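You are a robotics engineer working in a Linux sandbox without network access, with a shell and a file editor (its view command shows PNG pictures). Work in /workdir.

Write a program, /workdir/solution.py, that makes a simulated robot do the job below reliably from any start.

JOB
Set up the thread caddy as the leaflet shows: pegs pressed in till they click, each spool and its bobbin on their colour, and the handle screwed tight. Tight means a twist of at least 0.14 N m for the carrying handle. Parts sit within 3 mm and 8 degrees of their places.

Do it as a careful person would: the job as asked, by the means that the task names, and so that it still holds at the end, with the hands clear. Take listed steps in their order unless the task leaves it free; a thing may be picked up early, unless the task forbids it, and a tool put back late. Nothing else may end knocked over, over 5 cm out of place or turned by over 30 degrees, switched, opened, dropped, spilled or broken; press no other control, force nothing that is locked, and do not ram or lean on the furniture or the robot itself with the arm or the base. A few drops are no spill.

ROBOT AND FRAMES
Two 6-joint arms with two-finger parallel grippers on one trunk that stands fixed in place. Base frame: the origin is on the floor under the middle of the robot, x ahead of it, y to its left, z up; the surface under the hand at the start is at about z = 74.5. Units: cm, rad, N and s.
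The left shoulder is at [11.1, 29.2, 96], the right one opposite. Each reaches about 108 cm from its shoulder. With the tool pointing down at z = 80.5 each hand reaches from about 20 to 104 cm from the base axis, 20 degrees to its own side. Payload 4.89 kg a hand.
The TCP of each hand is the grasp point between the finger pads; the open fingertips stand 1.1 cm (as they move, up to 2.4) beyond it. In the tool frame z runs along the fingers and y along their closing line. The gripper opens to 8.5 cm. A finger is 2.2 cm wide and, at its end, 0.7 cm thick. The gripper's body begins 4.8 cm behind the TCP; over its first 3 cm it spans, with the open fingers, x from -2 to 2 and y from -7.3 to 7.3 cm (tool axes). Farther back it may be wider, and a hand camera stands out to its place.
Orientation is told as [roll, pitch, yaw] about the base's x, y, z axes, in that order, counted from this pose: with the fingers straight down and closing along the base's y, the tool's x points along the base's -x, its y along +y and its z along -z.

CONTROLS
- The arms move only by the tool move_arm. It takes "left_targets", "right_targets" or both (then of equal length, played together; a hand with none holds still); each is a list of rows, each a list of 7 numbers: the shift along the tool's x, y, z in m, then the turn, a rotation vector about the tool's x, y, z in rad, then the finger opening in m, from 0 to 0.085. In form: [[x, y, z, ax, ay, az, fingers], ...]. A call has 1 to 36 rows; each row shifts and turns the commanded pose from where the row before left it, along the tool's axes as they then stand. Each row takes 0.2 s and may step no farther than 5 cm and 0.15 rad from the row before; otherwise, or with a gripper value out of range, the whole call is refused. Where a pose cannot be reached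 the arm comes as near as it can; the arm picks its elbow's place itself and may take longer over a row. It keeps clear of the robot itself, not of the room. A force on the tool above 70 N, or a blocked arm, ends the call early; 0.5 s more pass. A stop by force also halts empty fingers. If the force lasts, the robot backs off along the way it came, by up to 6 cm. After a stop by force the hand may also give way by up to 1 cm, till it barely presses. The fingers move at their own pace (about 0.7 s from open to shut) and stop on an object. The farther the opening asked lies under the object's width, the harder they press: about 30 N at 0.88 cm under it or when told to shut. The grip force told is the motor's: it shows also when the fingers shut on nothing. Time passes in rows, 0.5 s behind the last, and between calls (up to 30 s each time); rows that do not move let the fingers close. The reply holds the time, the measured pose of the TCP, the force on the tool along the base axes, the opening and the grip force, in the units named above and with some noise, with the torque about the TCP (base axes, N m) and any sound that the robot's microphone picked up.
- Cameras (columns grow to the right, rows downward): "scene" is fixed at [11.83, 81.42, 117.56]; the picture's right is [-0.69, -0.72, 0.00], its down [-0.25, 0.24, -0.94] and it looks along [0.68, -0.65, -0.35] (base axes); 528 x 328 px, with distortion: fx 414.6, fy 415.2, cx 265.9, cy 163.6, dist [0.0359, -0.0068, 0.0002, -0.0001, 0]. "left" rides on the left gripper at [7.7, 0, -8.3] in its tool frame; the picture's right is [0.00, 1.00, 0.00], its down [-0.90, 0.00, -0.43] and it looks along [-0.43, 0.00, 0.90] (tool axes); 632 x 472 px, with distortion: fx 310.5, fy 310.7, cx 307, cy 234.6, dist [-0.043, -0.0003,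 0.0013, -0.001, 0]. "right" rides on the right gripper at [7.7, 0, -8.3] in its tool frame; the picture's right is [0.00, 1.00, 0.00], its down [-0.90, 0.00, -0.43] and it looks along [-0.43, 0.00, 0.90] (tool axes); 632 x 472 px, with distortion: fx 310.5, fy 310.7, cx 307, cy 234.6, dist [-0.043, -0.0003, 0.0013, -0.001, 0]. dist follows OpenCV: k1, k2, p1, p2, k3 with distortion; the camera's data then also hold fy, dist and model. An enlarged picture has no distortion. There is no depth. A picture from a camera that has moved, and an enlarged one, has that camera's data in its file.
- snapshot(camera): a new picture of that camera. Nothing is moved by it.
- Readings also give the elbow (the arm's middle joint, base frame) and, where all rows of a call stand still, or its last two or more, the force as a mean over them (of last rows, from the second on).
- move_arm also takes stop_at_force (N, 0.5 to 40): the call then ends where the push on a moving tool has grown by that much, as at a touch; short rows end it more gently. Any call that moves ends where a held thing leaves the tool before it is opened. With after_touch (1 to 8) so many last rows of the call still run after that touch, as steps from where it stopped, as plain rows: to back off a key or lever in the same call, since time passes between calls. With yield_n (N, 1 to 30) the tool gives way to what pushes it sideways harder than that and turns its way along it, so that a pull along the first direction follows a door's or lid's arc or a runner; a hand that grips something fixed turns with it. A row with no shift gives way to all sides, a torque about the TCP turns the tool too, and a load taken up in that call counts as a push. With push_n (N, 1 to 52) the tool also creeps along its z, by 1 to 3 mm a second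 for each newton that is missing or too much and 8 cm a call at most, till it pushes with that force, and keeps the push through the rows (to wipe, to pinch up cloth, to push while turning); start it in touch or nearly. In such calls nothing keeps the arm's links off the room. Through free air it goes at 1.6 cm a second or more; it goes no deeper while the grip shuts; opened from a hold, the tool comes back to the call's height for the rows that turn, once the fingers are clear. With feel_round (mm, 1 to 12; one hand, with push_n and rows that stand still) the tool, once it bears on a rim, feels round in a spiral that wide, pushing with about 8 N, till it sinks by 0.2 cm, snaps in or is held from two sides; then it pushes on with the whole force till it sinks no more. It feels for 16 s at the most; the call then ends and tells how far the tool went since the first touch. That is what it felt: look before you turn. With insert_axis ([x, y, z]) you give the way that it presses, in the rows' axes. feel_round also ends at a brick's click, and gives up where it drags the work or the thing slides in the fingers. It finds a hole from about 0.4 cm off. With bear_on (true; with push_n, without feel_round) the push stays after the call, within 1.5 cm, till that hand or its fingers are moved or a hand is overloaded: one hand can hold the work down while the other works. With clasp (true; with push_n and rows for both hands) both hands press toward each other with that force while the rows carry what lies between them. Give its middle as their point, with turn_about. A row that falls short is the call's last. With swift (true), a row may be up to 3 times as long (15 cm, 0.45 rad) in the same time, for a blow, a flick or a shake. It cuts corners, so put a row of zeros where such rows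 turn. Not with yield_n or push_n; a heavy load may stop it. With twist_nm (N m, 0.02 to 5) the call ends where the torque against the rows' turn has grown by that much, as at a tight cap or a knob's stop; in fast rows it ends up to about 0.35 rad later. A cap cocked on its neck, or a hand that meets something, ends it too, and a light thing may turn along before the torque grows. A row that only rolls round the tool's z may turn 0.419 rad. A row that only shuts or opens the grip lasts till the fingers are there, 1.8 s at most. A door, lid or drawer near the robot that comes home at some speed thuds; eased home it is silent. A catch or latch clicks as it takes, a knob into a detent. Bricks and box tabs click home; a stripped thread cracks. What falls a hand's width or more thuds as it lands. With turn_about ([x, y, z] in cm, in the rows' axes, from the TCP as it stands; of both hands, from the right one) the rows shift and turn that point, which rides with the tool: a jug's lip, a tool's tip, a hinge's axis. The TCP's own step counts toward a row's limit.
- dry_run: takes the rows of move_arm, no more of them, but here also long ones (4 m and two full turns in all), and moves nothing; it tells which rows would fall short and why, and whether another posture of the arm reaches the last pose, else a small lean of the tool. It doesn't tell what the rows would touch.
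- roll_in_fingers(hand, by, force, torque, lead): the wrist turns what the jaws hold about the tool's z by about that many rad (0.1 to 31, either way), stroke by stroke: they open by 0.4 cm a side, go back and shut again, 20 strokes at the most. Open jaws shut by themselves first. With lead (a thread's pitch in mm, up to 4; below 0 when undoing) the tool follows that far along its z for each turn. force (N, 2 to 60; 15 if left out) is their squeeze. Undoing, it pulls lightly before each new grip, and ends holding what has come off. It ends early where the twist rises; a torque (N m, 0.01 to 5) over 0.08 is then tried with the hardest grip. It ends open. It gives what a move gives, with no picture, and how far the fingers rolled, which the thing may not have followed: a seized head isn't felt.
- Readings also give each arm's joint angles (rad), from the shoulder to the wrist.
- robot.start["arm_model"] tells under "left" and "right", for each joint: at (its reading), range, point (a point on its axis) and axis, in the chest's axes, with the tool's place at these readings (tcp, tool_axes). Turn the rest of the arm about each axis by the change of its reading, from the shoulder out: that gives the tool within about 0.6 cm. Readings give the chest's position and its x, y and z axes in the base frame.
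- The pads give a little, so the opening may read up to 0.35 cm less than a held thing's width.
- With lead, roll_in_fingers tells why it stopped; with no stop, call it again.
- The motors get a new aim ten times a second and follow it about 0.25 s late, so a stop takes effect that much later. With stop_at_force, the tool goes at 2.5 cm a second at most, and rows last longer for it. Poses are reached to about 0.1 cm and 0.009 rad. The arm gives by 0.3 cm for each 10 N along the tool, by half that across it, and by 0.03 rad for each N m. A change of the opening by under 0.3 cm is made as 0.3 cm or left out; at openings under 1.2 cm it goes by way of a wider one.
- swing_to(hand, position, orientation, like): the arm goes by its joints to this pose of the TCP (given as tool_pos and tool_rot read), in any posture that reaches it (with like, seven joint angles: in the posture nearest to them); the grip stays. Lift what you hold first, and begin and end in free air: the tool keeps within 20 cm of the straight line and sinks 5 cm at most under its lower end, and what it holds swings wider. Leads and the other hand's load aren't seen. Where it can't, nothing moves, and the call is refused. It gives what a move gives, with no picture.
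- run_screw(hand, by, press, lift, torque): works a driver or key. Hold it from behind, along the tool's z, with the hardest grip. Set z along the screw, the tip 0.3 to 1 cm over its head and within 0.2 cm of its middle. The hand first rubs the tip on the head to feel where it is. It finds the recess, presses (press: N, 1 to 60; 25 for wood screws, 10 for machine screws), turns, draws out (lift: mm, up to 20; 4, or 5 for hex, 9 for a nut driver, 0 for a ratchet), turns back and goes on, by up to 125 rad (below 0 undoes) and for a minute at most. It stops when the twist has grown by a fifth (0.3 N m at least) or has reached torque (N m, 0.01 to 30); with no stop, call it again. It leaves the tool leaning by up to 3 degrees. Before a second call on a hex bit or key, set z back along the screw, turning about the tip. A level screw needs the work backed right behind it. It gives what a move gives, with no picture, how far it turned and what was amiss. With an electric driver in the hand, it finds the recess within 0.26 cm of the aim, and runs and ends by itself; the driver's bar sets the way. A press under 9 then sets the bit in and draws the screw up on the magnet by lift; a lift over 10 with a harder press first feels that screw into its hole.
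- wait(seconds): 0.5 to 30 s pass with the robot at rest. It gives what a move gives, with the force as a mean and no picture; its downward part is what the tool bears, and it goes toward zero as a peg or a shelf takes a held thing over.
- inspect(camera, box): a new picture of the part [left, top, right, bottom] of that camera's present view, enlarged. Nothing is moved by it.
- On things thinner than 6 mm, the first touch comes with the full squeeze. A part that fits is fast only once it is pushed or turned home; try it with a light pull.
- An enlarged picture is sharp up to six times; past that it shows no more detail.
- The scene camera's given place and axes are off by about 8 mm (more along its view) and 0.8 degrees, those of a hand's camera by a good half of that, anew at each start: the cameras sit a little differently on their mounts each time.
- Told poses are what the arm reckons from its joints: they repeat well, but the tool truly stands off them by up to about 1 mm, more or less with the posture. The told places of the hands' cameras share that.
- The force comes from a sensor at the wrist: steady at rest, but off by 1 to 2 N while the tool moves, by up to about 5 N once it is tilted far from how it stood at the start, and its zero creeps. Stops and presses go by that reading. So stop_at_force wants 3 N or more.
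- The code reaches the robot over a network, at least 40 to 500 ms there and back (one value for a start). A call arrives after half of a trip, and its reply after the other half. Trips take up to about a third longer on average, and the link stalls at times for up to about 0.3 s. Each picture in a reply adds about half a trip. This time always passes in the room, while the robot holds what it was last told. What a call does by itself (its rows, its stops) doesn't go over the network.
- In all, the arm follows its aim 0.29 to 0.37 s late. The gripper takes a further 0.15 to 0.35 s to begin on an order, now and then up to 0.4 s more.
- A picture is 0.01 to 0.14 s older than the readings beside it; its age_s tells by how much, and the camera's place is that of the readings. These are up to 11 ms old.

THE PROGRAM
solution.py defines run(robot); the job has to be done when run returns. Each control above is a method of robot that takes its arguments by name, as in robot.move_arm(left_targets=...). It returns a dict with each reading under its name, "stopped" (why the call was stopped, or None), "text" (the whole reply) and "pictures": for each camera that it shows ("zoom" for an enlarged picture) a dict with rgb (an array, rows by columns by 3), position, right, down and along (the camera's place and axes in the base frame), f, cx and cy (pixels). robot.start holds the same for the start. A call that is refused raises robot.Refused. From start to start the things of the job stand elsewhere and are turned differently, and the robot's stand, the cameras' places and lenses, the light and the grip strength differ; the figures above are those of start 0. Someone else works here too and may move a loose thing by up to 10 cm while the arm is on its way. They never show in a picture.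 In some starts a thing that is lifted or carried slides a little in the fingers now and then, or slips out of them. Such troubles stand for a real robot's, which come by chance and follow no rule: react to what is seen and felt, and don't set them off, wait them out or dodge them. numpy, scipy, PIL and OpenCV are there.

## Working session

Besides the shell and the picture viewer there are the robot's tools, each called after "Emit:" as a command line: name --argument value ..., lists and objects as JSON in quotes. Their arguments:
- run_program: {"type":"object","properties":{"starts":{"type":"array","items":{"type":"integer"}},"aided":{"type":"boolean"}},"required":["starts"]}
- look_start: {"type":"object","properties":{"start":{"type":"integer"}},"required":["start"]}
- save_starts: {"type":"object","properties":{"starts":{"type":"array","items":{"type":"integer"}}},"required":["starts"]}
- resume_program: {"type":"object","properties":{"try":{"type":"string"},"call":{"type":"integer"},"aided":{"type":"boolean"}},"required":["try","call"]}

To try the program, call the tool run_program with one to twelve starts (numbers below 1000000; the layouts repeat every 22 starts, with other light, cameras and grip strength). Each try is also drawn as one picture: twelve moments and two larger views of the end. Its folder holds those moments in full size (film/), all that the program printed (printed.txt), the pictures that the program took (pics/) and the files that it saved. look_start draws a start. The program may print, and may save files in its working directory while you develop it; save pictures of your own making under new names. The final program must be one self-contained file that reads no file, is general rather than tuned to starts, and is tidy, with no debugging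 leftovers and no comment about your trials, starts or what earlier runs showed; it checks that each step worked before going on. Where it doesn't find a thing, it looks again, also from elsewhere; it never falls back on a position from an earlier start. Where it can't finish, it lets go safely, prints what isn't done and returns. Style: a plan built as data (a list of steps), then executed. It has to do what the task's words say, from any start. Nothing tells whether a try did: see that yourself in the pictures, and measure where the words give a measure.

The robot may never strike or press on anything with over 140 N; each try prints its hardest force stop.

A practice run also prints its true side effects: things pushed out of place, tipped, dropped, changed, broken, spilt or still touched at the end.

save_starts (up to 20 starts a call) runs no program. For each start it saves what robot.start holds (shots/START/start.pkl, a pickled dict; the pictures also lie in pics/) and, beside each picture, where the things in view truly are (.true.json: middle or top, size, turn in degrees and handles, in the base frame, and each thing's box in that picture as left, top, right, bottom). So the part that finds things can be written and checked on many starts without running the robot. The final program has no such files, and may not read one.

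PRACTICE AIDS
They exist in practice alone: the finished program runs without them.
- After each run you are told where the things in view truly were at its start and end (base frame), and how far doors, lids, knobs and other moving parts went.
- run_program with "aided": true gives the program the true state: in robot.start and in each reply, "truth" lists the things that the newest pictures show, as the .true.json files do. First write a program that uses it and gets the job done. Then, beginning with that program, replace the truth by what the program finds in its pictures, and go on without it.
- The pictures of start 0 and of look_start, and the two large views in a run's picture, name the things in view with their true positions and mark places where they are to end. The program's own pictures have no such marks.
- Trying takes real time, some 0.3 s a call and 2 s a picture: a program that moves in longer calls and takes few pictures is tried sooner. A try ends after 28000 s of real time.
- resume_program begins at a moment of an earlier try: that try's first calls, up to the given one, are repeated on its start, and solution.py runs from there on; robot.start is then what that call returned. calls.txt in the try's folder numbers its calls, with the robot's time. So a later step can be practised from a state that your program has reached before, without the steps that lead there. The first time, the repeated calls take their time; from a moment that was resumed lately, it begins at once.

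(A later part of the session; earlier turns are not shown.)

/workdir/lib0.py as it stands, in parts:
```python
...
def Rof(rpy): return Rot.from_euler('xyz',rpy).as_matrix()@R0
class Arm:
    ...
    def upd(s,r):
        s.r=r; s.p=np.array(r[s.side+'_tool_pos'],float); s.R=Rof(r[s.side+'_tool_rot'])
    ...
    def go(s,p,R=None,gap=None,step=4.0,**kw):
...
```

View /workdir/runs/005_start0/leaf0.png

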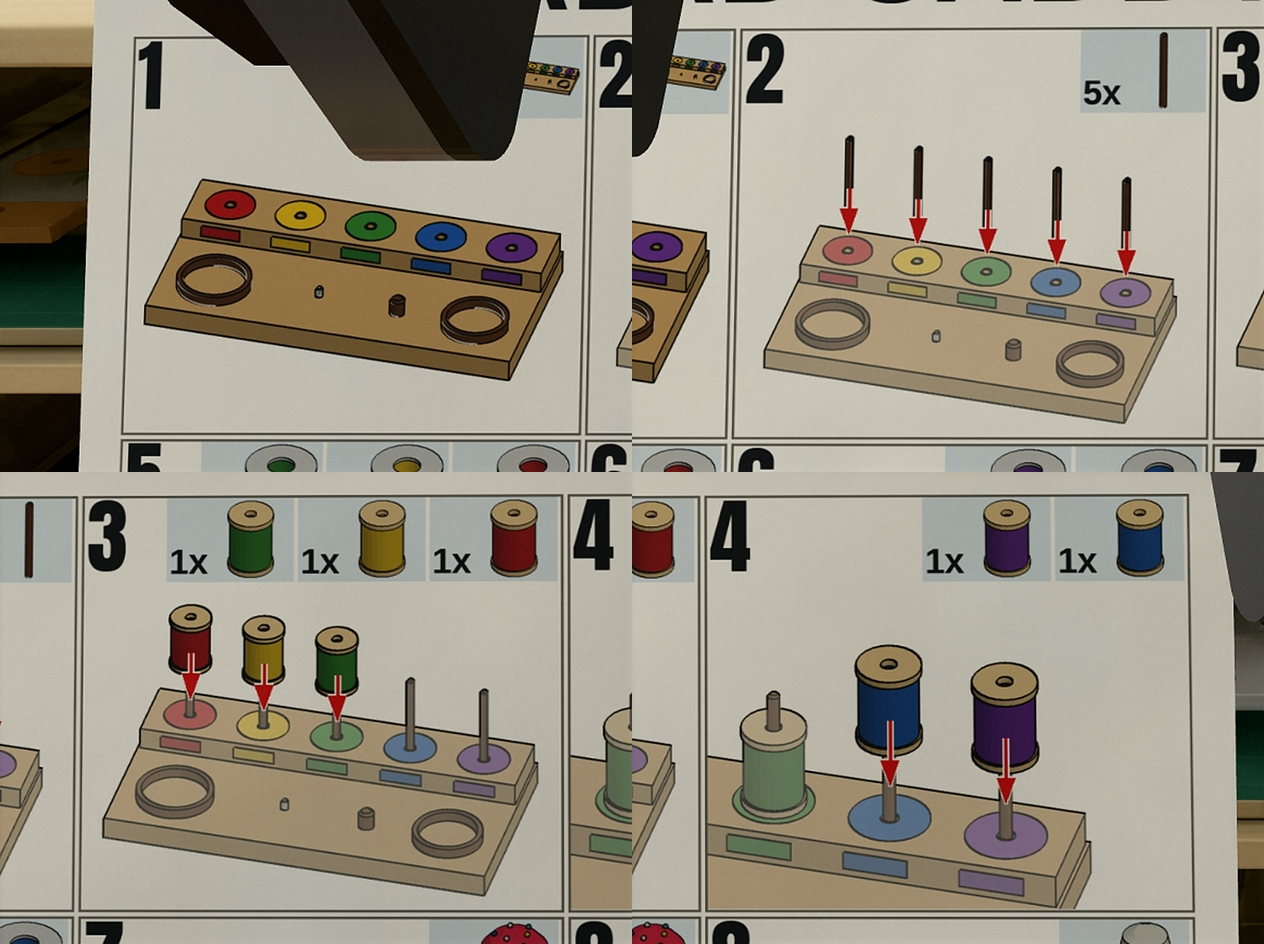

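View /workdir/runs/005_start0/leaf1.png

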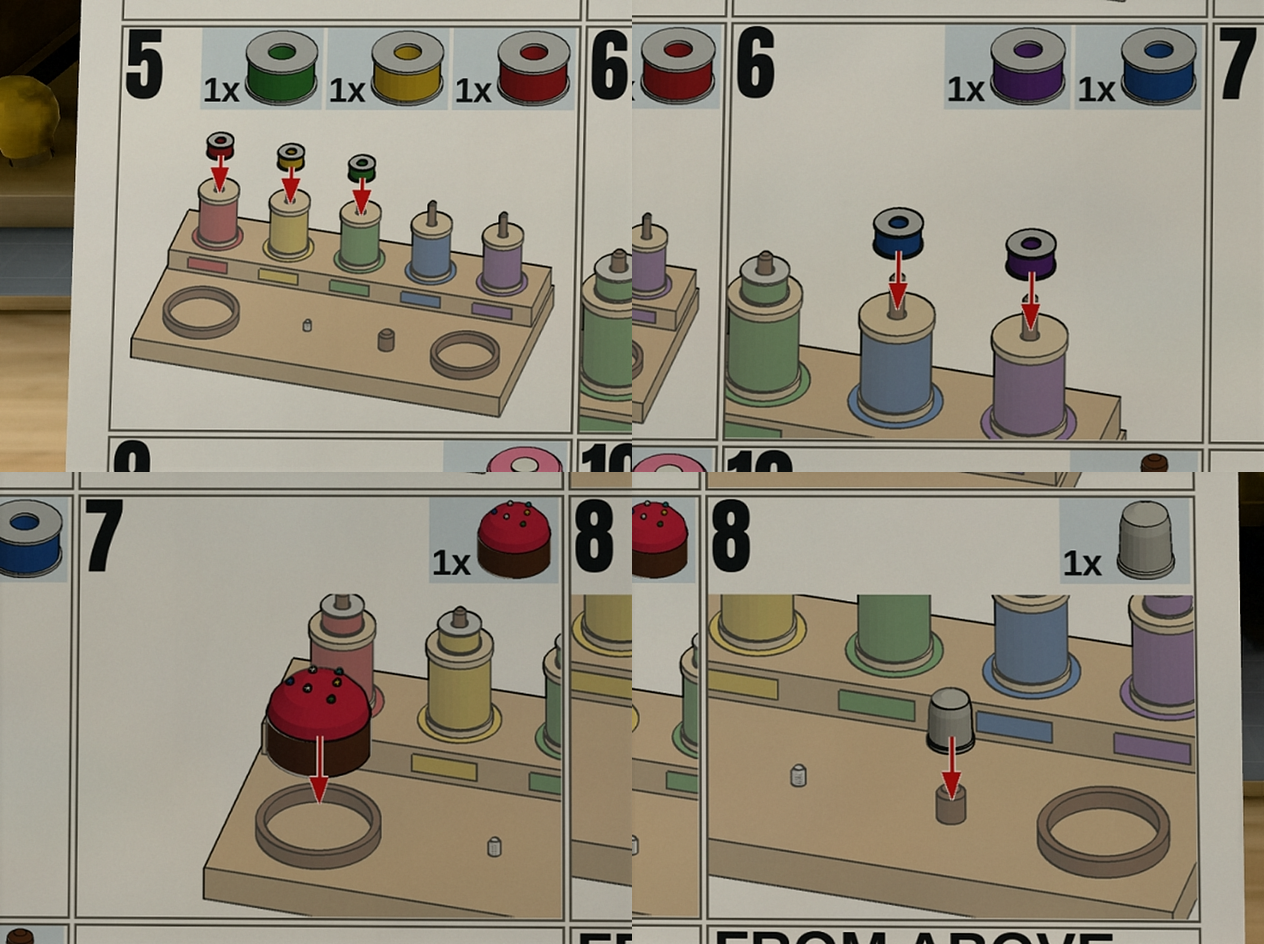

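View /workdir/runs/005_start0/leaf2.png

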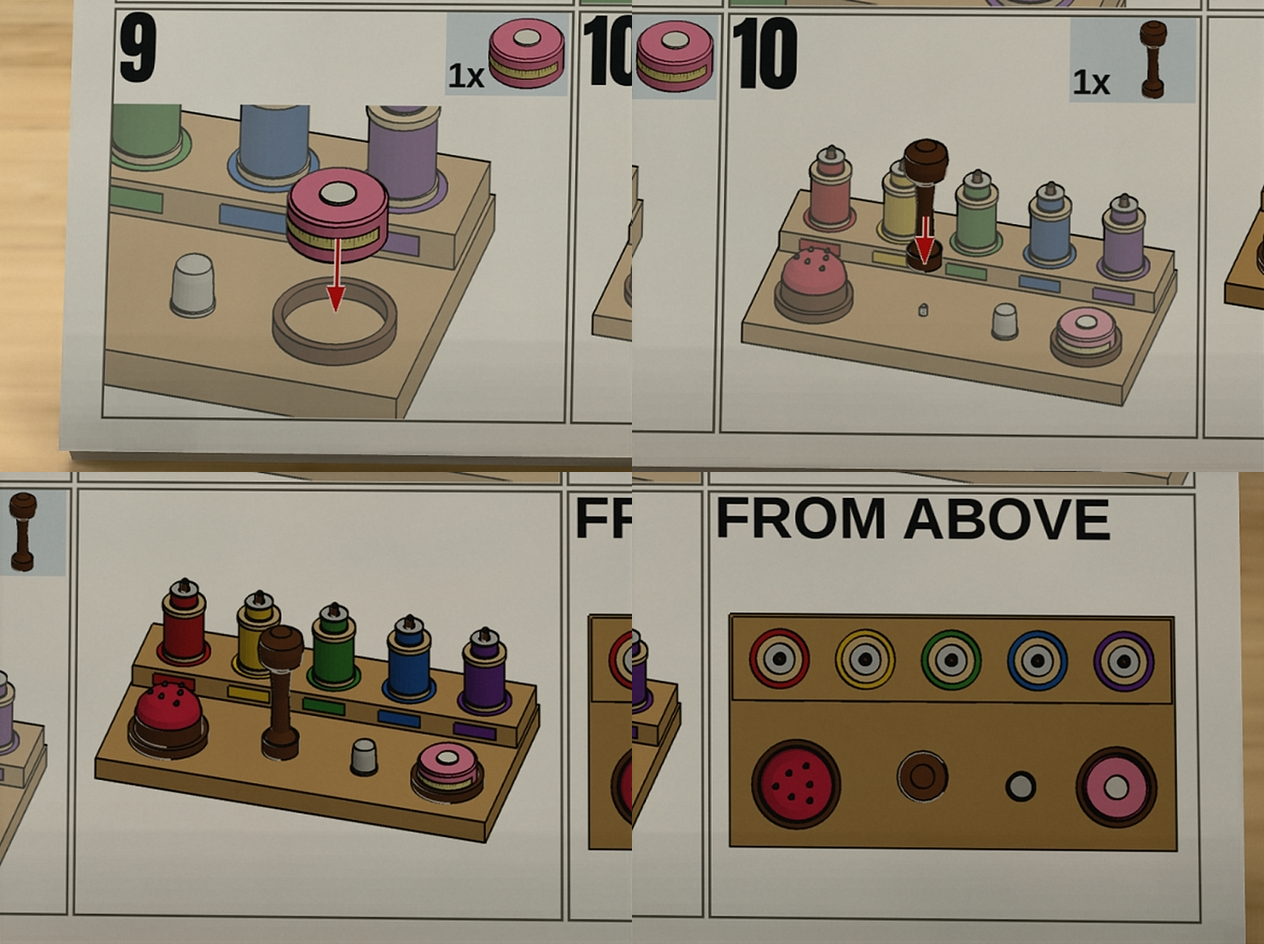

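```bash
cd /workdir; cat > montage2.py <<'E'
import pickle,sys,numpy as np,cv2
def load(s):
    d=pickle.load(open(f'shots/{s}/start.pkl','rb')); d.update(d['pictures']); return d
def ortho(p,z,x0,x1,y0,y1,res):
    xs=np.arange(x1,x0,-res); ys=np.arange(y1,y0,-res)
    X,Y=np.meshgrid(xs,ys,indexing='ij')
    P=np.stack([X,Y,np.full_like(X,z)],-1)-p['position']
    a=P@p['along']; u=P@p['right']/a; v=P@p['down']/a
    r2=u*u+v*v; k=p['dist']; s=1+k[0]*r2+k[1]*r2*r2
    U=(u*s*p['f']+p['cx']).astype('f4'); V=(v*s*p['fy']+p['cy']).astype('f4')
    bad=(r2>2.5)|(a<0); U[bad]=-10
    return cv2.remap(p['rgb'],U,V,cv2.INTER_LINEAR)
for g in range(0,22,8):
    rows=[]
    for s in range(g,min(22,g+8)):
        d=load(s)
        r=np.hstack([d['left']['rgb'][::-1,::-1][90:400],d['right']['rgb'][::-1,::-1][90:400]]).copy()
        r=cv2.resize(r,None,fx=.78,fy=.78,interpolation=cv2.INTER_AREA)
        cv2.putText(r,str(s),(5,30),0,1,(255,0,0),2)
        rows.append(r)
    while len(rows)<8: rows.append(rows[0]*0)
    cv2.imwrite(f'v/n{g}.png',np.hstack([np.vstack(rows[:4]),np.vstack(rows[4:])])[:,:,::-1])
E
python3 montage2.py
```

```text
(no output)
```

View /workdir/v/n0.png

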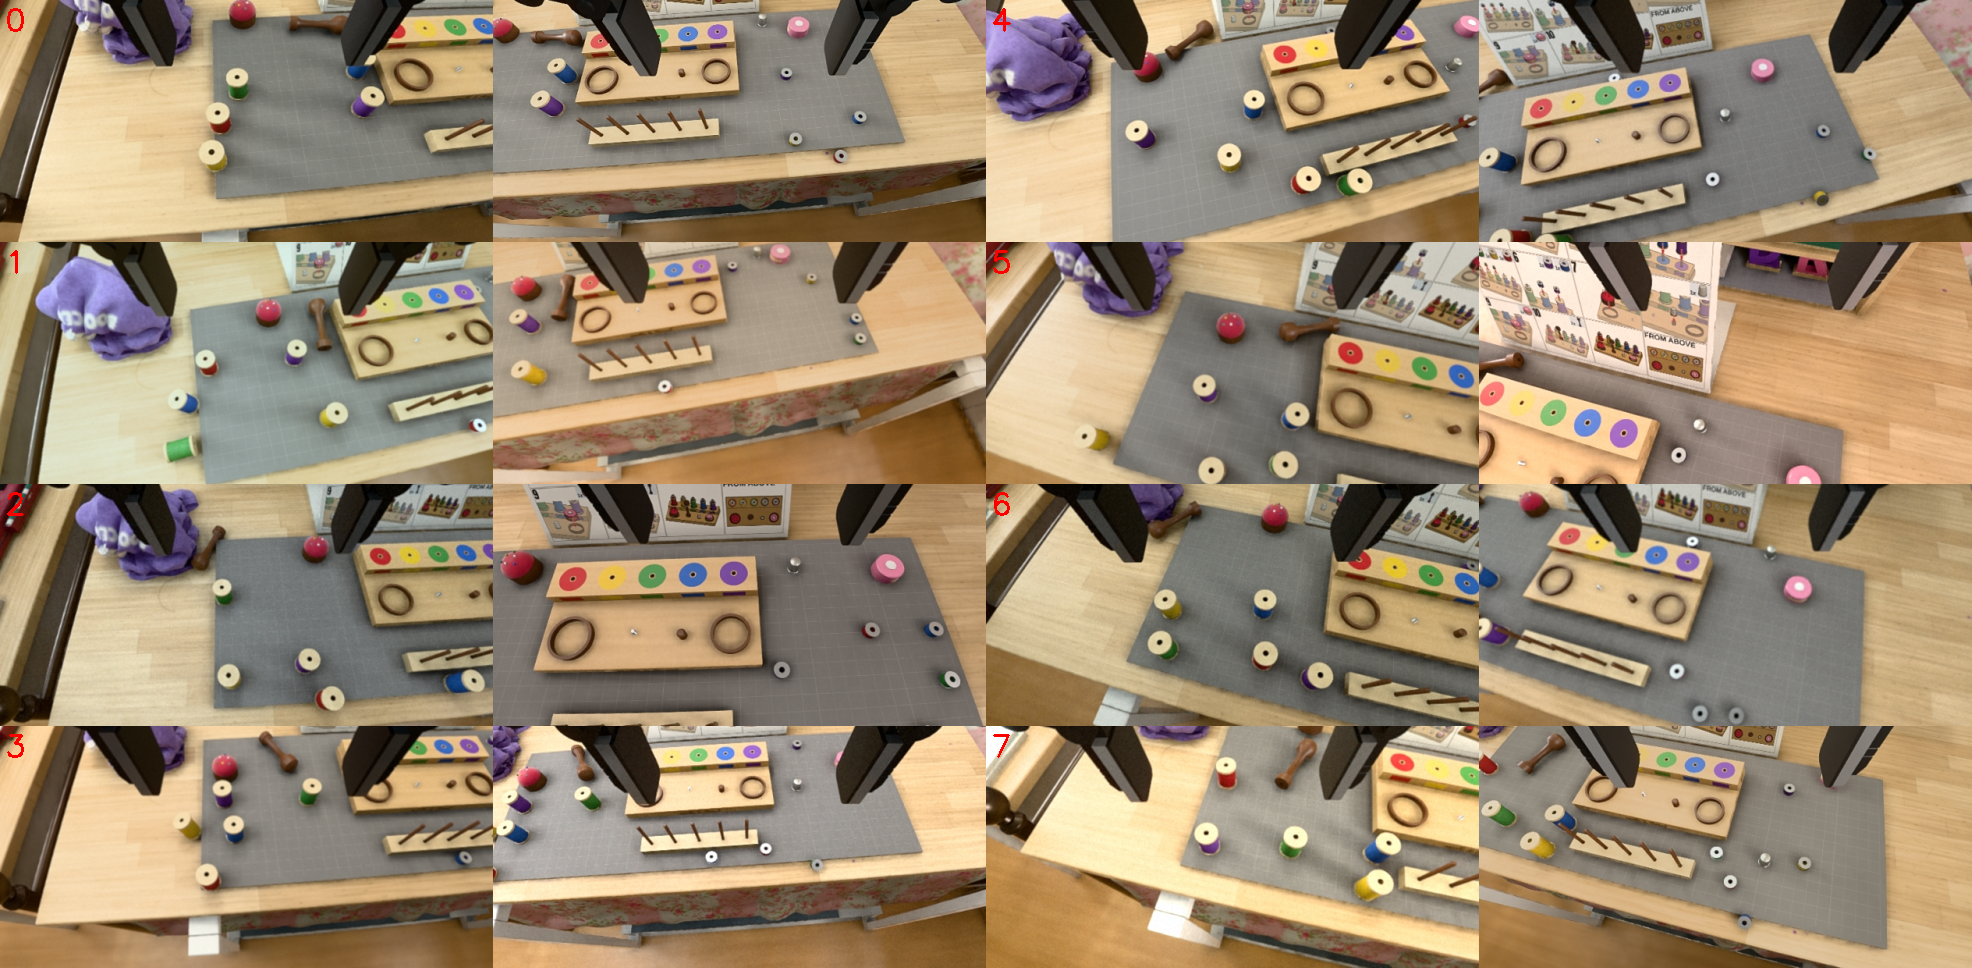

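View /workdir/v/n8.png

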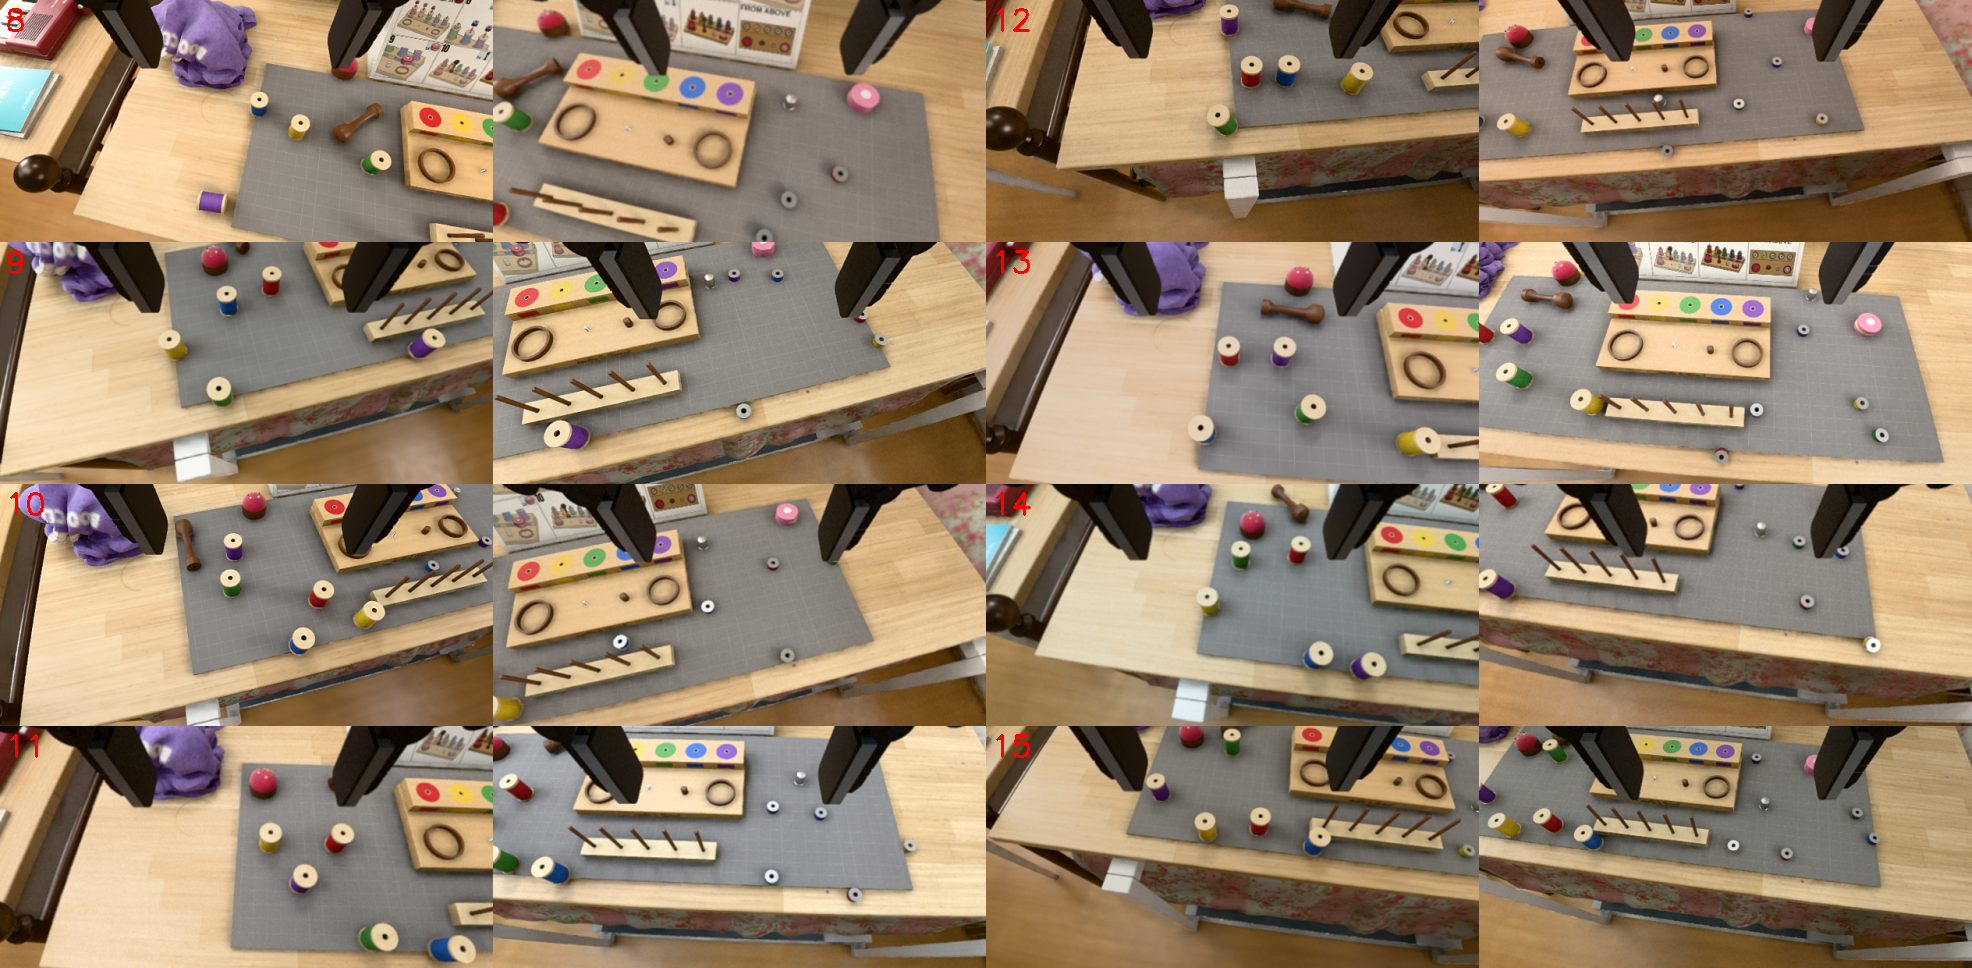

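View /workdir/v/n16.png

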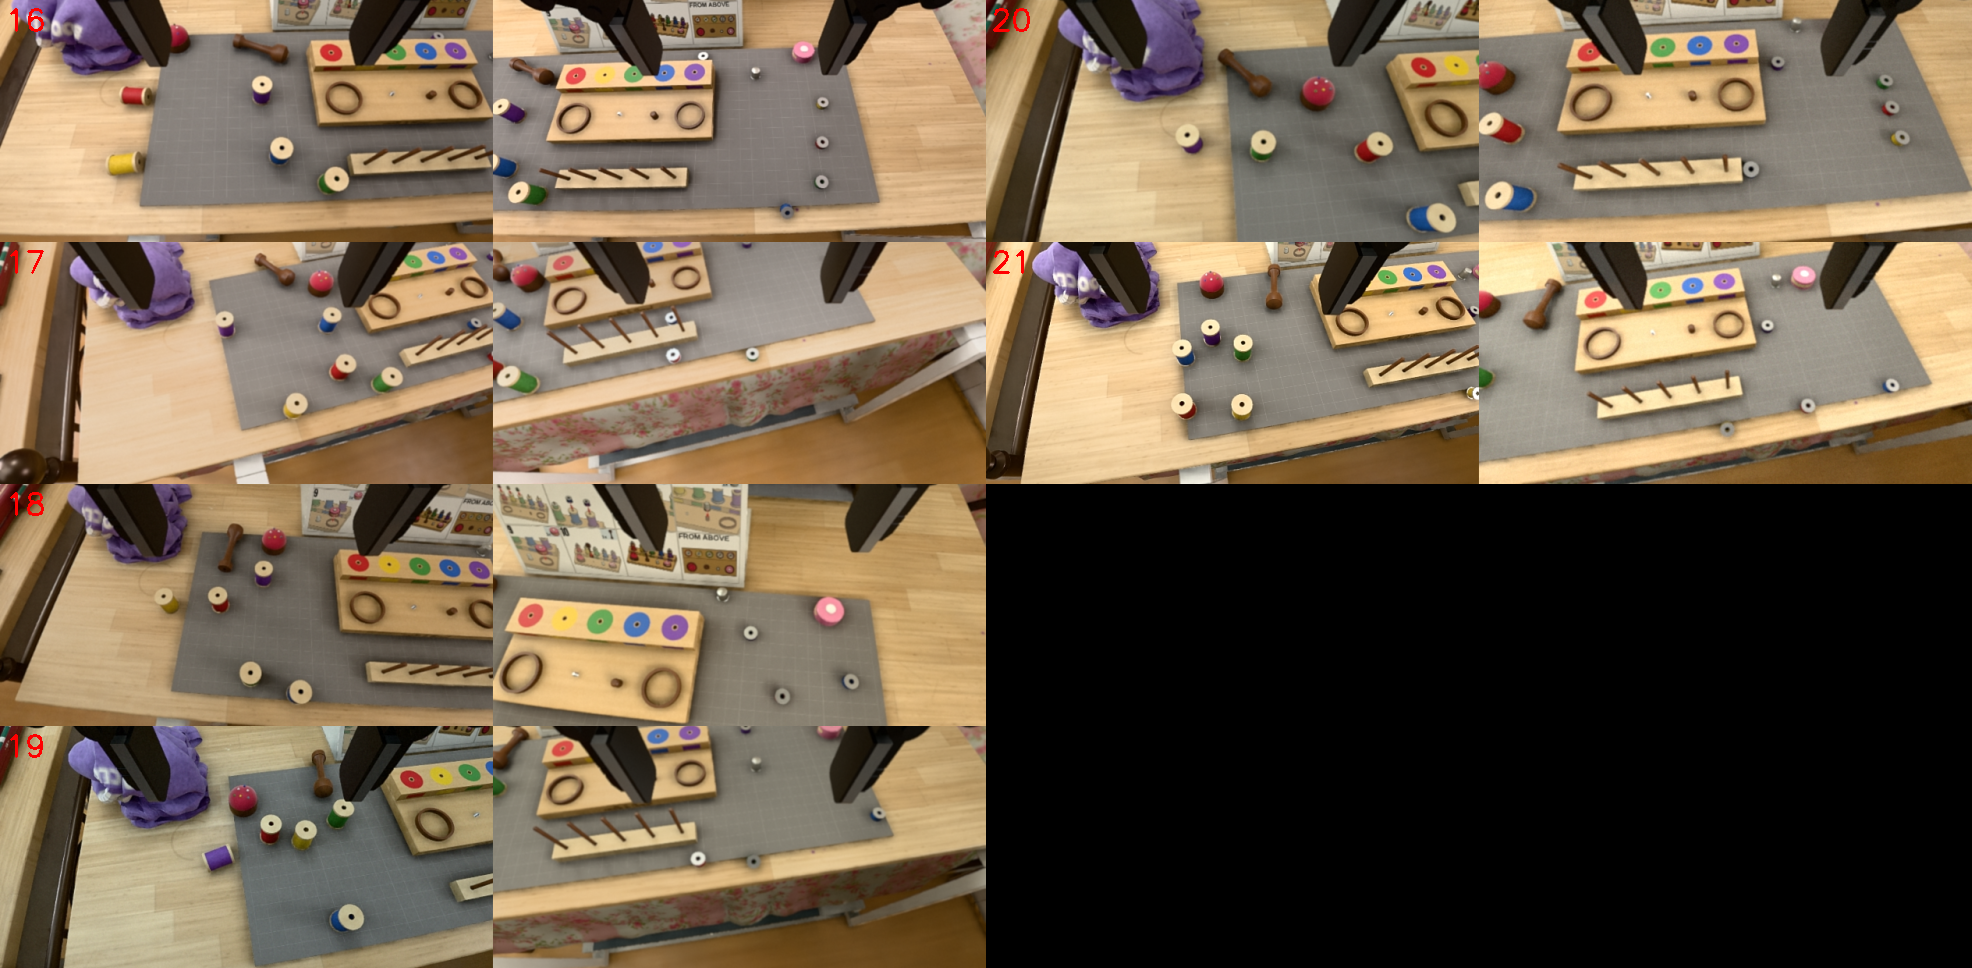

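```bash
cd /workdir; cat >> lib0.py <<'E'
import pickle
def proj(p,P):
    Q=np.asarray(P,float)-p['position']; a=Q@p['along']; u=Q@p['right']/a; v=Q@p['down']/a
    if 'dist' in p:
        k=p['dist']; r2=u*u+v*v; s=1+k[0]*r2+k[1]*r2*r2
        u,v=u*s+2*k[2]*u*v+k[3]*(r2+2*u*u), v*s+k[2]*(r2+2*v*v)+2*k[3]*u*v
    return np.stack([u*p['f']+p['cx'],v*p.get('fy',p['f'])+p['cy']],-1)
def zoom(robot,side,pic,P,size):
    c=proj(pic,P); d=(np.array(P)-pic['position'])@pic['along']; h=size/2*pic['f']/d
    box=[max(0,int(c[0]-h*4/3)),max(0,int(c[1]-h)),min(631,int(c[0]+h*4/3)),min(471,int(c[1]+h))]
    r=robot.inspect(camera=side,box=box)
    return r
E
cat lib0.py > solution.py; cat >> solution.py <<'E'
def run(robot):
    L=Arm(robot,'left'); A=Arm(robot,'right')
    log=[]
    def look(arm,p,rpy,targets):
        arm.go(p,Rof(rpy)); r=robot.wait(seconds=0.5); arm.upd(r)
        s=robot.snapshot(camera=arm.side); pic=s['pictures'][arm.side]
        print(s.keys()); print([(t['name'],t['centre']) for t in s['truth']] if 'truth' in s else None)
        log.append((arm.p,arm.R,pic,None))
        for P,size in targets:
            z=zoom(robot,arm.side,pic,P,size)
            log.append((arm.p,arm.R,z['pictures']['zoom'],P))
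    look(L,[78,38,92],[0,0,0],[([87.6,50.7,77.2],7),([86,34,76],10),([75.4,31.3,77.4],6)])
    L.go([55,50,105],Rof([0,0,0]))
    look(A,[72,10,95],[0,0,0.08],[([84,22,78],6),([84,10,78],6),([75,13,77],5),([75,5,77],5),([75,22,77],8)])
    look(A,[52,10,92],[0,-0.4,0.08],[([63,11.5,80],10),([63,11.5,83],3)])
    look(A,[78,-12,88],[0,0,0],[([89.6,-7.6,76.4],4),([87.4,-15.2,76.3],6),([75.6,-11.8,75.8],4)])
    pickle.dump(log,open('log.pkl','wb'))
E
```

```text
(no output)
```

Emit:
run_program --starts '[0]' --aided true

```text
start 0: the program ran to its end; ended at 28 s after 26 calls; force stops 0; side effects: none; picture: runs/006_start0/film.png
truly, at the start (base frame, cm): red spool middle [65.6, 53.8, 77.4], turned -105.0 degrees; red bobbin middle [59.4, -19.9, 75.1], turned -117.0 degrees; yellow spool middle [60.0, 54.2, 77.4], turned 124.0 degrees; yellow bobbin middle [62.2, -12.4, 75.8], turned 118.0 degrees; green spool middle [71.4, 51.2, 77.4], turned 126.0 degrees; green bobbin middle [81.9, -25.2, 75.8], turned -22.0 degrees; blue spool middle [75.4, 31.3, 77.4], turned -14.0 degrees; blue bobbin middle [66.3, -24.1, 75.8], turned -115.0 degrees; purple spool middle [68.2, 31.7, 77.4], turned 20.0 degrees; purple bobbin middle [75.6, -11.8, 75.8], turned 33.0 degrees; pincushion middle [87.6, 50.7, 77.2], turned 143.0 degrees; thimble middle [89.6, -7.6, 76.4], turned -127.0 degrees; tape measure middle [87.4, -15.2, 76.3], turned 137.0 degrees; spool peg middle [62.6, 20.5, 79.4], turned -85.0 degrees; spool peg middle [63.0, 16.0, 79.4], turned -85.0 degrees; spool peg middle [63.3, 11.5, 79.4], turned -85.0 degrees
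truly, at the end (base frame, cm): red spool middle [65.6, 53.8, 77.4], turned -105.0 degrees; red bobbin middle [59.4, -19.9, 75.1], turned -117.0 degrees; yellow spool middle [60.0, 54.2, 77.4], turned 124.0 degrees; yellow bobbin middle [62.2, -12.4, 75.8], turned 118.0 degrees; green spool middle [71.4, 51.2, 77.4], turned 126.0 degrees; green bobbin middle [81.9, -25.2, 75.8], turned -22.0 degrees; blue spool middle [75.4, 31.3, 77.4], turned -14.0 degrees; blue bobbin middle [66.3, -24.1, 75.8], turned -115.0 degrees; purple spool middle [68.2, 31.7, 77.4], turned 20.0 degrees; purple bobbin middle [75.6, -11.8, 75.8], turned 33.0 degrees; pincushion middle [87.6, 50.7, 77.2], turned 143.0 degrees; thimble middle [89.6, -7.6, 76.4], turned -127.0 degrees; tape measure middle [87.4, -15.2, 76.3], turned 137.0 degrees; spool peg middle [62.6, 20.5, 79.4], turned -85.0 degrees; spool peg middle [63.0, 16.0, 79.4], turned -85.0 degrees; spool peg middle [63.3, 11.5, 79.4], turned -85.0 degrees
[59.4, -19.9, 75.1]), ('yellow spool', [60.0, 54.2, 77.4]), ('yellow bobbin', [62.2, -12.4, 75.8]), ('green spool', [71.4, 51.2, 77.4]), ('green bobbin', [81.9, -25.2, 75.8]), ('blue spool', [75.4, 31.3, 77.4]), ('blue bobbin', [66.3, -24.1, 75.8]), ('purple spool', [68.2, 31.7, 77.4]), ('purple bobbin', [75.6, -11.8, 75.8]), ('pincushion', [87.6, 50.7, 77.2]), ('thimble', [89.6, -7.6, 76.4]), ('tape measure', [87.4, -15.2, 76.3]), ('spool peg', [62.6, 20.5, 79.4]), ('spool peg', [63.0, 16.0, 79.4]), ('spool peg', [63.3, 11.5, 79.4])]
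dict_keys(['stopped', 'text', 'taken', 'truth', 'pictures'])
[('red spool', [65.6, 53.8, 77.4]), ('red bobbin', [59.4, -19.9, 75.1]), ('yellow spool', [60.0, 54.2, 77.4]), ('yellow bobbin', [62.2, -12.4, 75.8]), ('green spool', [71.4, 51.2, 77.4]), ('green bobbin', [81.9, -25.2, 75.8]), ('blue spool', [75.4, 31.3, 77.4]), ('blue bobbin', [66.3, -24.1, 75.8]), ('purple spool', [68.2, 31.7, 77.4]), ('purple bobbin', [75.6, -11.8, 75.8]), ('pincushion', [87.6, 50.7, 77.2]), ('thimble', [89.6, -7.6, 76.4]), ('tape measure', [87.4, -15.2, 76.3]), ('spool peg', [62.6, 20.5, 79.4]), ('spool peg', [63.0, 16.0, 79.4]), ('spool peg', [63.3, 11.5, 79.4])]
dict_keys(['stopped', 'text', 'taken', 'truth', 'pictures'])
[('red spool', [65.6, 53.8, 77.4]), ('red bobbin', [59.4, -19.9, 75.1]), ('yellow spool', [60.0, 54.2, 77.4]), ('yellow bobbin', [62.2, -12.4, 75.8]), ('green spool', [71.4, 51.2, 77.4]), ('green bobbin', [81.9, -25.2, 75.8]), ('blue spool', [75.4, 31.3, 77.4]), ('blue bobbin', [66.3, -24.1, 75.8]), ('purple spool', [68.2, 31.7, 77.4]), ('purple bobbin', [75.6, -11.8, 75.8]), ('pincushion', [87.6, 50.7, 77.2]), ('thimble', [89.6, -7.6, 76.4]), ('tape measure', [87.4, -15.2, 76.3]), ('spool peg', [62.6, 20.5, 79.4]), ('spool peg', [63.0, 16.0, 79.4]), ('spool peg', [63.3, 11.5, 79.4])]
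dict_keys(['stopped', 'text', 'taken', 'truth', 'pictures'])
[('red spool', [65.6, 53.8, 77.4]), ('red bobbin', [59.4, -19.9, 75.1]), ('yellow spool', [60.0, 54.2, 77.4]), ('yellow bobbin', [62.2, -12.4, 75.8]), ('green spool', [71.4, 51.2, 77.4]), ('green bobbin', [81.9, -25.2, 75.8]), ('blue spool', [75.4, 31.3, 77.4]), ('blue bobbin', [66.3, -24.1, 75.8]), ('purple spool', [68.2, 31.7, 77.4]), ('purple bobbin', [75.6, -11.8, 75.8]), ('pincushion', [87.6, 50.7, 77.2]), ('thimble', [89.6, -7.6, 76.4]), ('tape measure', [87.4, -15.2, 76.3]), ('spool peg', [62.6, 20.5, 79.4]), ('spool peg', [63.0, 16.0, 79.4]), ('spool peg', [63.3, 11.5, 79.4])]
```

```bash
cd /workdir; cat > sheet.py <<'E'
import sys,cv2,numpy as np,glob
def sheet(ims,out,cols=4,w=480,labels=None):
    h=int(w*472/632); T=[]
    for i,im in enumerate(ims):
        t=cv2.resize(im,(w,h),interpolation=cv2.INTER_AREA).copy()
        cv2.putText(t,str(labels[i] if labels else i),(3,16),0,.5,(0,0,0),3); cv2.putText(t,str(labels[i] if labels else i),(3,16),0,.5,(255,255,0),1)
        T.append(t)
    while len(T)%cols: T.append(T[0]*0)
    cv2.imwrite(out,np.vstack([np.hstack(T[i:i+cols]) for i in range(0,len(T),cols)])[:,:,::-1])
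if __name__=='__main__':
    run,a,b=sys.argv[1],int(sys.argv[2]),int(sys.argv[3])
    cols=int(sys.argv[4]) if len(sys.argv)>4 else 4; w=int(sys.argv[5]) if len(sys.argv)>5 else 400
    d=glob.glob(f'runs/{run}*')[0]
    fs=[f for f in sorted(glob.glob(d+'/pics/*.png')) if a<=int(f.split('/')[-1].split('_')[0])<=b]
    sheet([cv2.imread(f)[:,:,::-1] for f in fs],'v/s.png',cols,w,[f.split('/')[-1][:-4] for f in fs])
E
python3 -c "
import pickle; from sheet import sheet
L=pickle.load(open('runs/006_start0/log.pkl','rb'))
sheet([l[2]['rgb'] for l in L if l[3] is not None or 1][:16],'v/s.png',4,480)
for l in L: print(l[2]['f'],l[2]['age_s'])
"; ls runs/006_start0/pics | head -20
```

```text
310.5 0.031
1851.1 0.032
1348.5 0.033
1748.9 0.024
310.5 0.04
2434.0 0.031
2471.7 0.028
2710.8 0.029
2637.2 0.037
1657.2 0.035
310.5 0.028
1276.8 0.053
3919.4 0.054
310.5 0.042
3058.7 0.033
1985.9 0.054
2422.9 0.022
000_left.json
000_left.png
000_right.json
000_right.png
000_scene.json
000_scene.png
003_left.json
003_left.png
004_zoom.json
004_zoom.png
006_zoom.json
006_zoom.png
007_zoom.json
007_zoom.png
012_right.json
012_right.png
013_zoom.json
013_zoom.png
014_zoom.json
014_zoom.png
```

View /workdir/v/s.png

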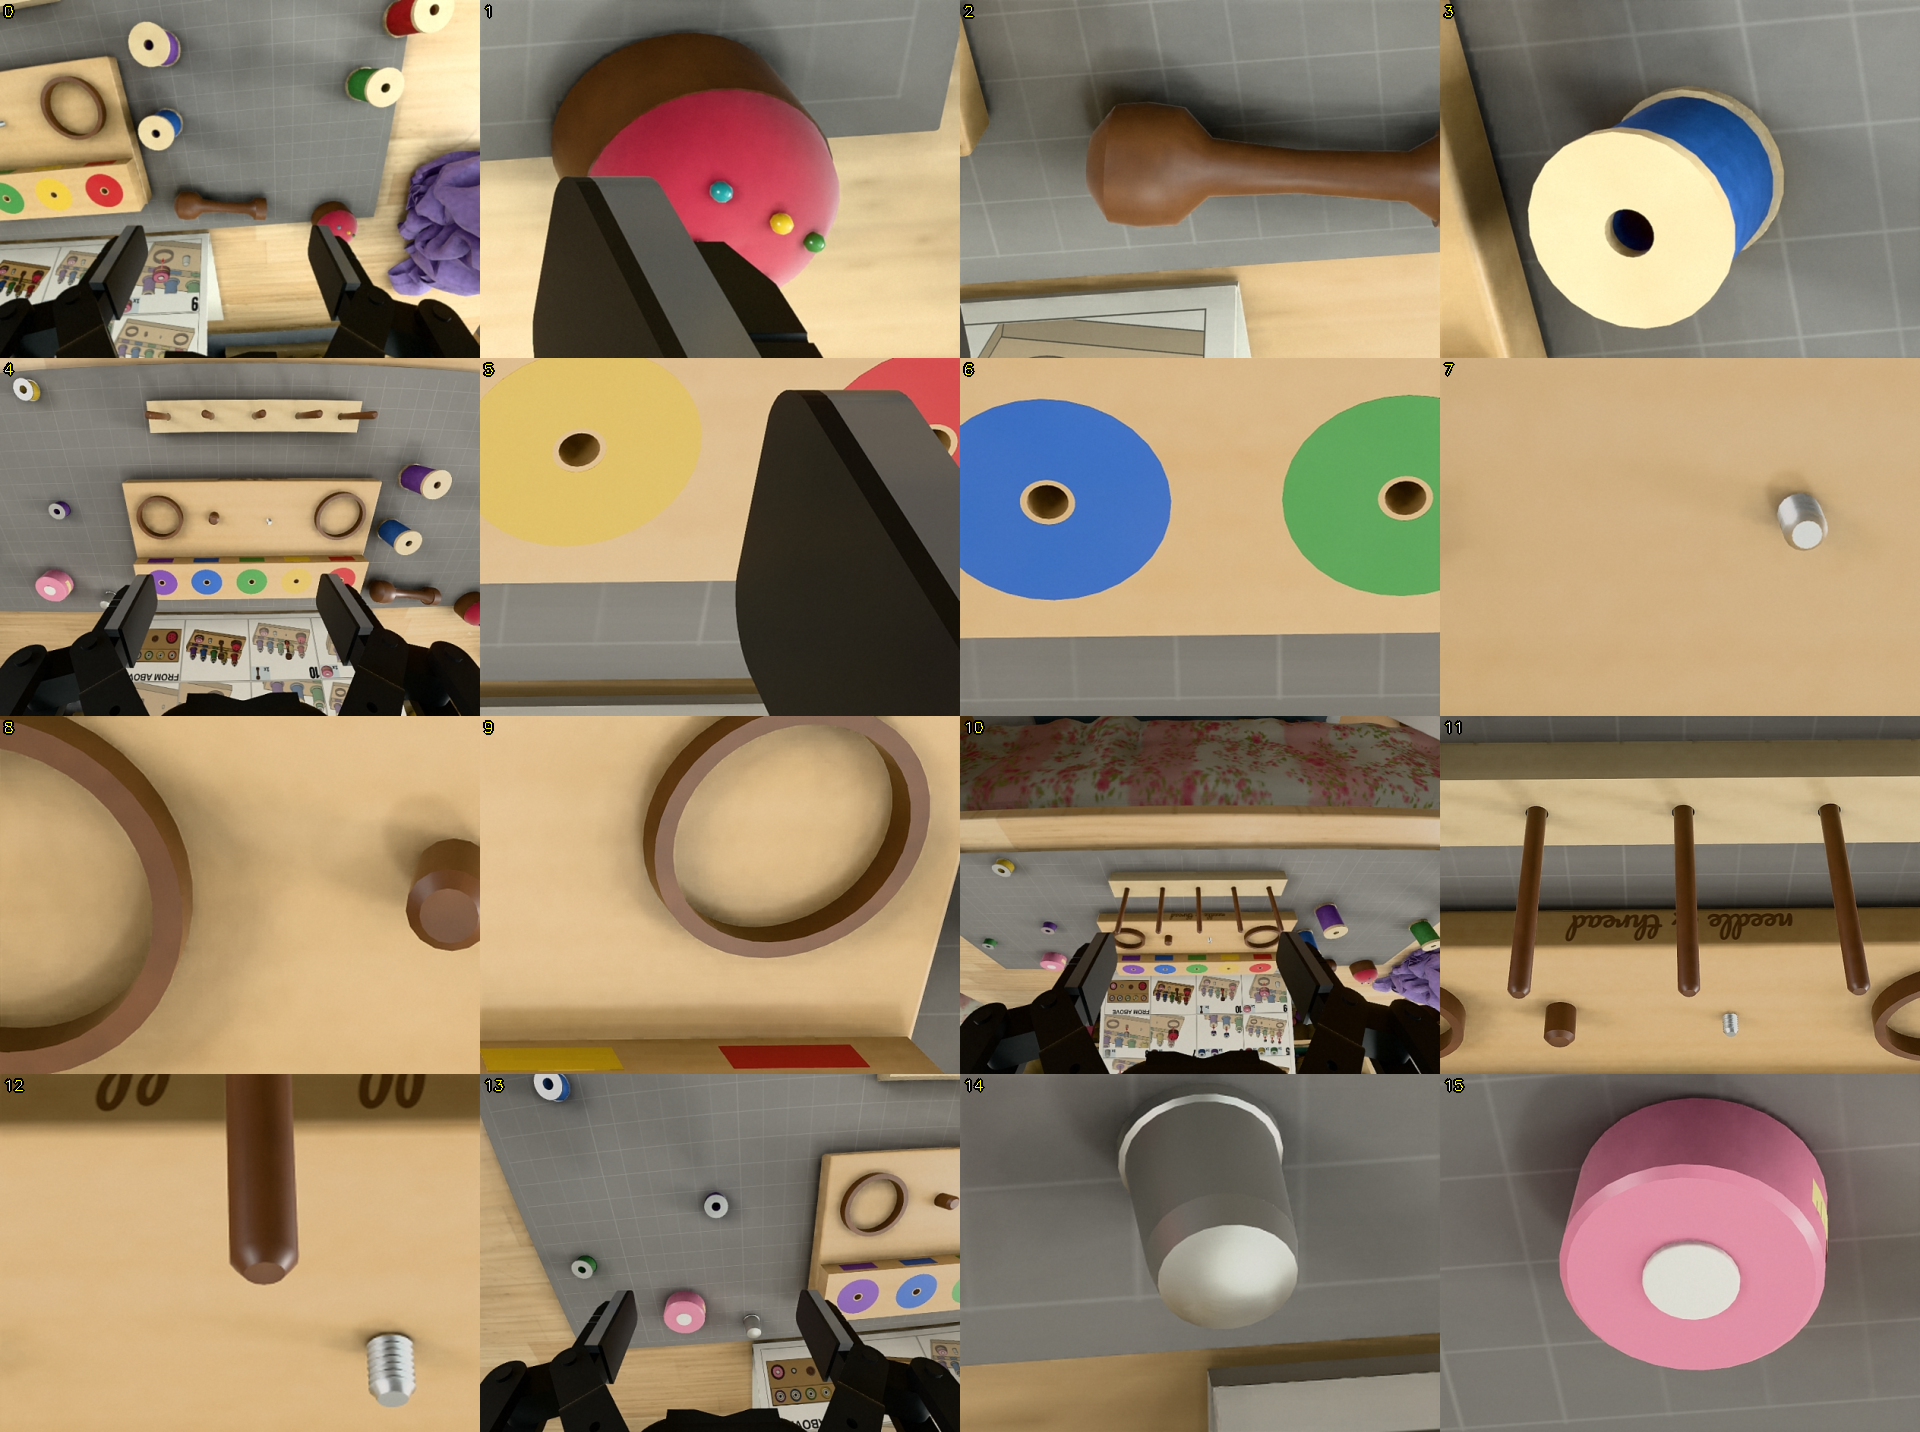

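```bash
cd /workdir; cat lib0.py > solution.py; cat >> solution.py <<'E'
import time
def run(robot):
    L=Arm(robot,'left'); A=Arm(robot,'right')
    log=[]; t0=time.time()
    sc=robot.start['pictures']['scene']
    def side(yaw,gap,size=20,dz=6):
        L.go([50,44,90],Rof([0,0,yaw]),gap); r=robot.wait(seconds=1.0); L.upd(r)
        P=L.p+[0,0,dz]; c=proj(sc,P); h=size/2*sc['f']/55
        r=robot.inspect(camera='scene',box=[int(c[0]-h*1.6),max(0,int(c[1]-h)),int(c[0]+h*1.6),int(c[1]+h)])
        log.append(('hand',L.p,L.R,r['pictures']['zoom'],L.r['left_finger_gap']))
    side(-0.775,8.5); side(-0.775,4.0); side(-0.775,1.5); side(0.795,1.5); side(0.795,1.5,34,14); side(-0.775,1.5,34,14)
    L.go([50,48,105],Rof([0,0,0]),8.5)
    for arm in (A,L):
        for p,rpy in [([78,12,97],[0,0.3,0.08]),([80,12,92],[0,0,0.08]),([78,14,92],[0,0,0.9]),([78,10,92],[0,0,-0.8]),([76,12,92],[0,0,1.5]),([76,12,92],[0,0,-1.4]),([70,12,90],[0,-0.4,0.08]),([78,18,92],[-0.4,0,0.08]),([78,6,92],[0.4,0,0.08]),([82,12,86],[0,0,0.08])]:
            r=arm.go(p,Rof(rpy)); s=arm.side
            a=(r[s+'_tool_pos'],r[s+'_tool_rot'])
            r=robot.wait(seconds=0.5); arm.upd(r)
            print(p,rpy,a,r[s+'_tool_pos'],r[s+'_tool_rot'])
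            pic=robot.snapshot(camera=s)['pictures'][s]
            log.append((s,arm.p,arm.R,pic,r[s+'_joint angles']))
        if arm is A: A.go([50,-35,105],Rof([0,0,0]))
    pickle.dump(log,open('log.pkl','wb')); print(time.time()-t0)
E
```

```text
(no output)
```

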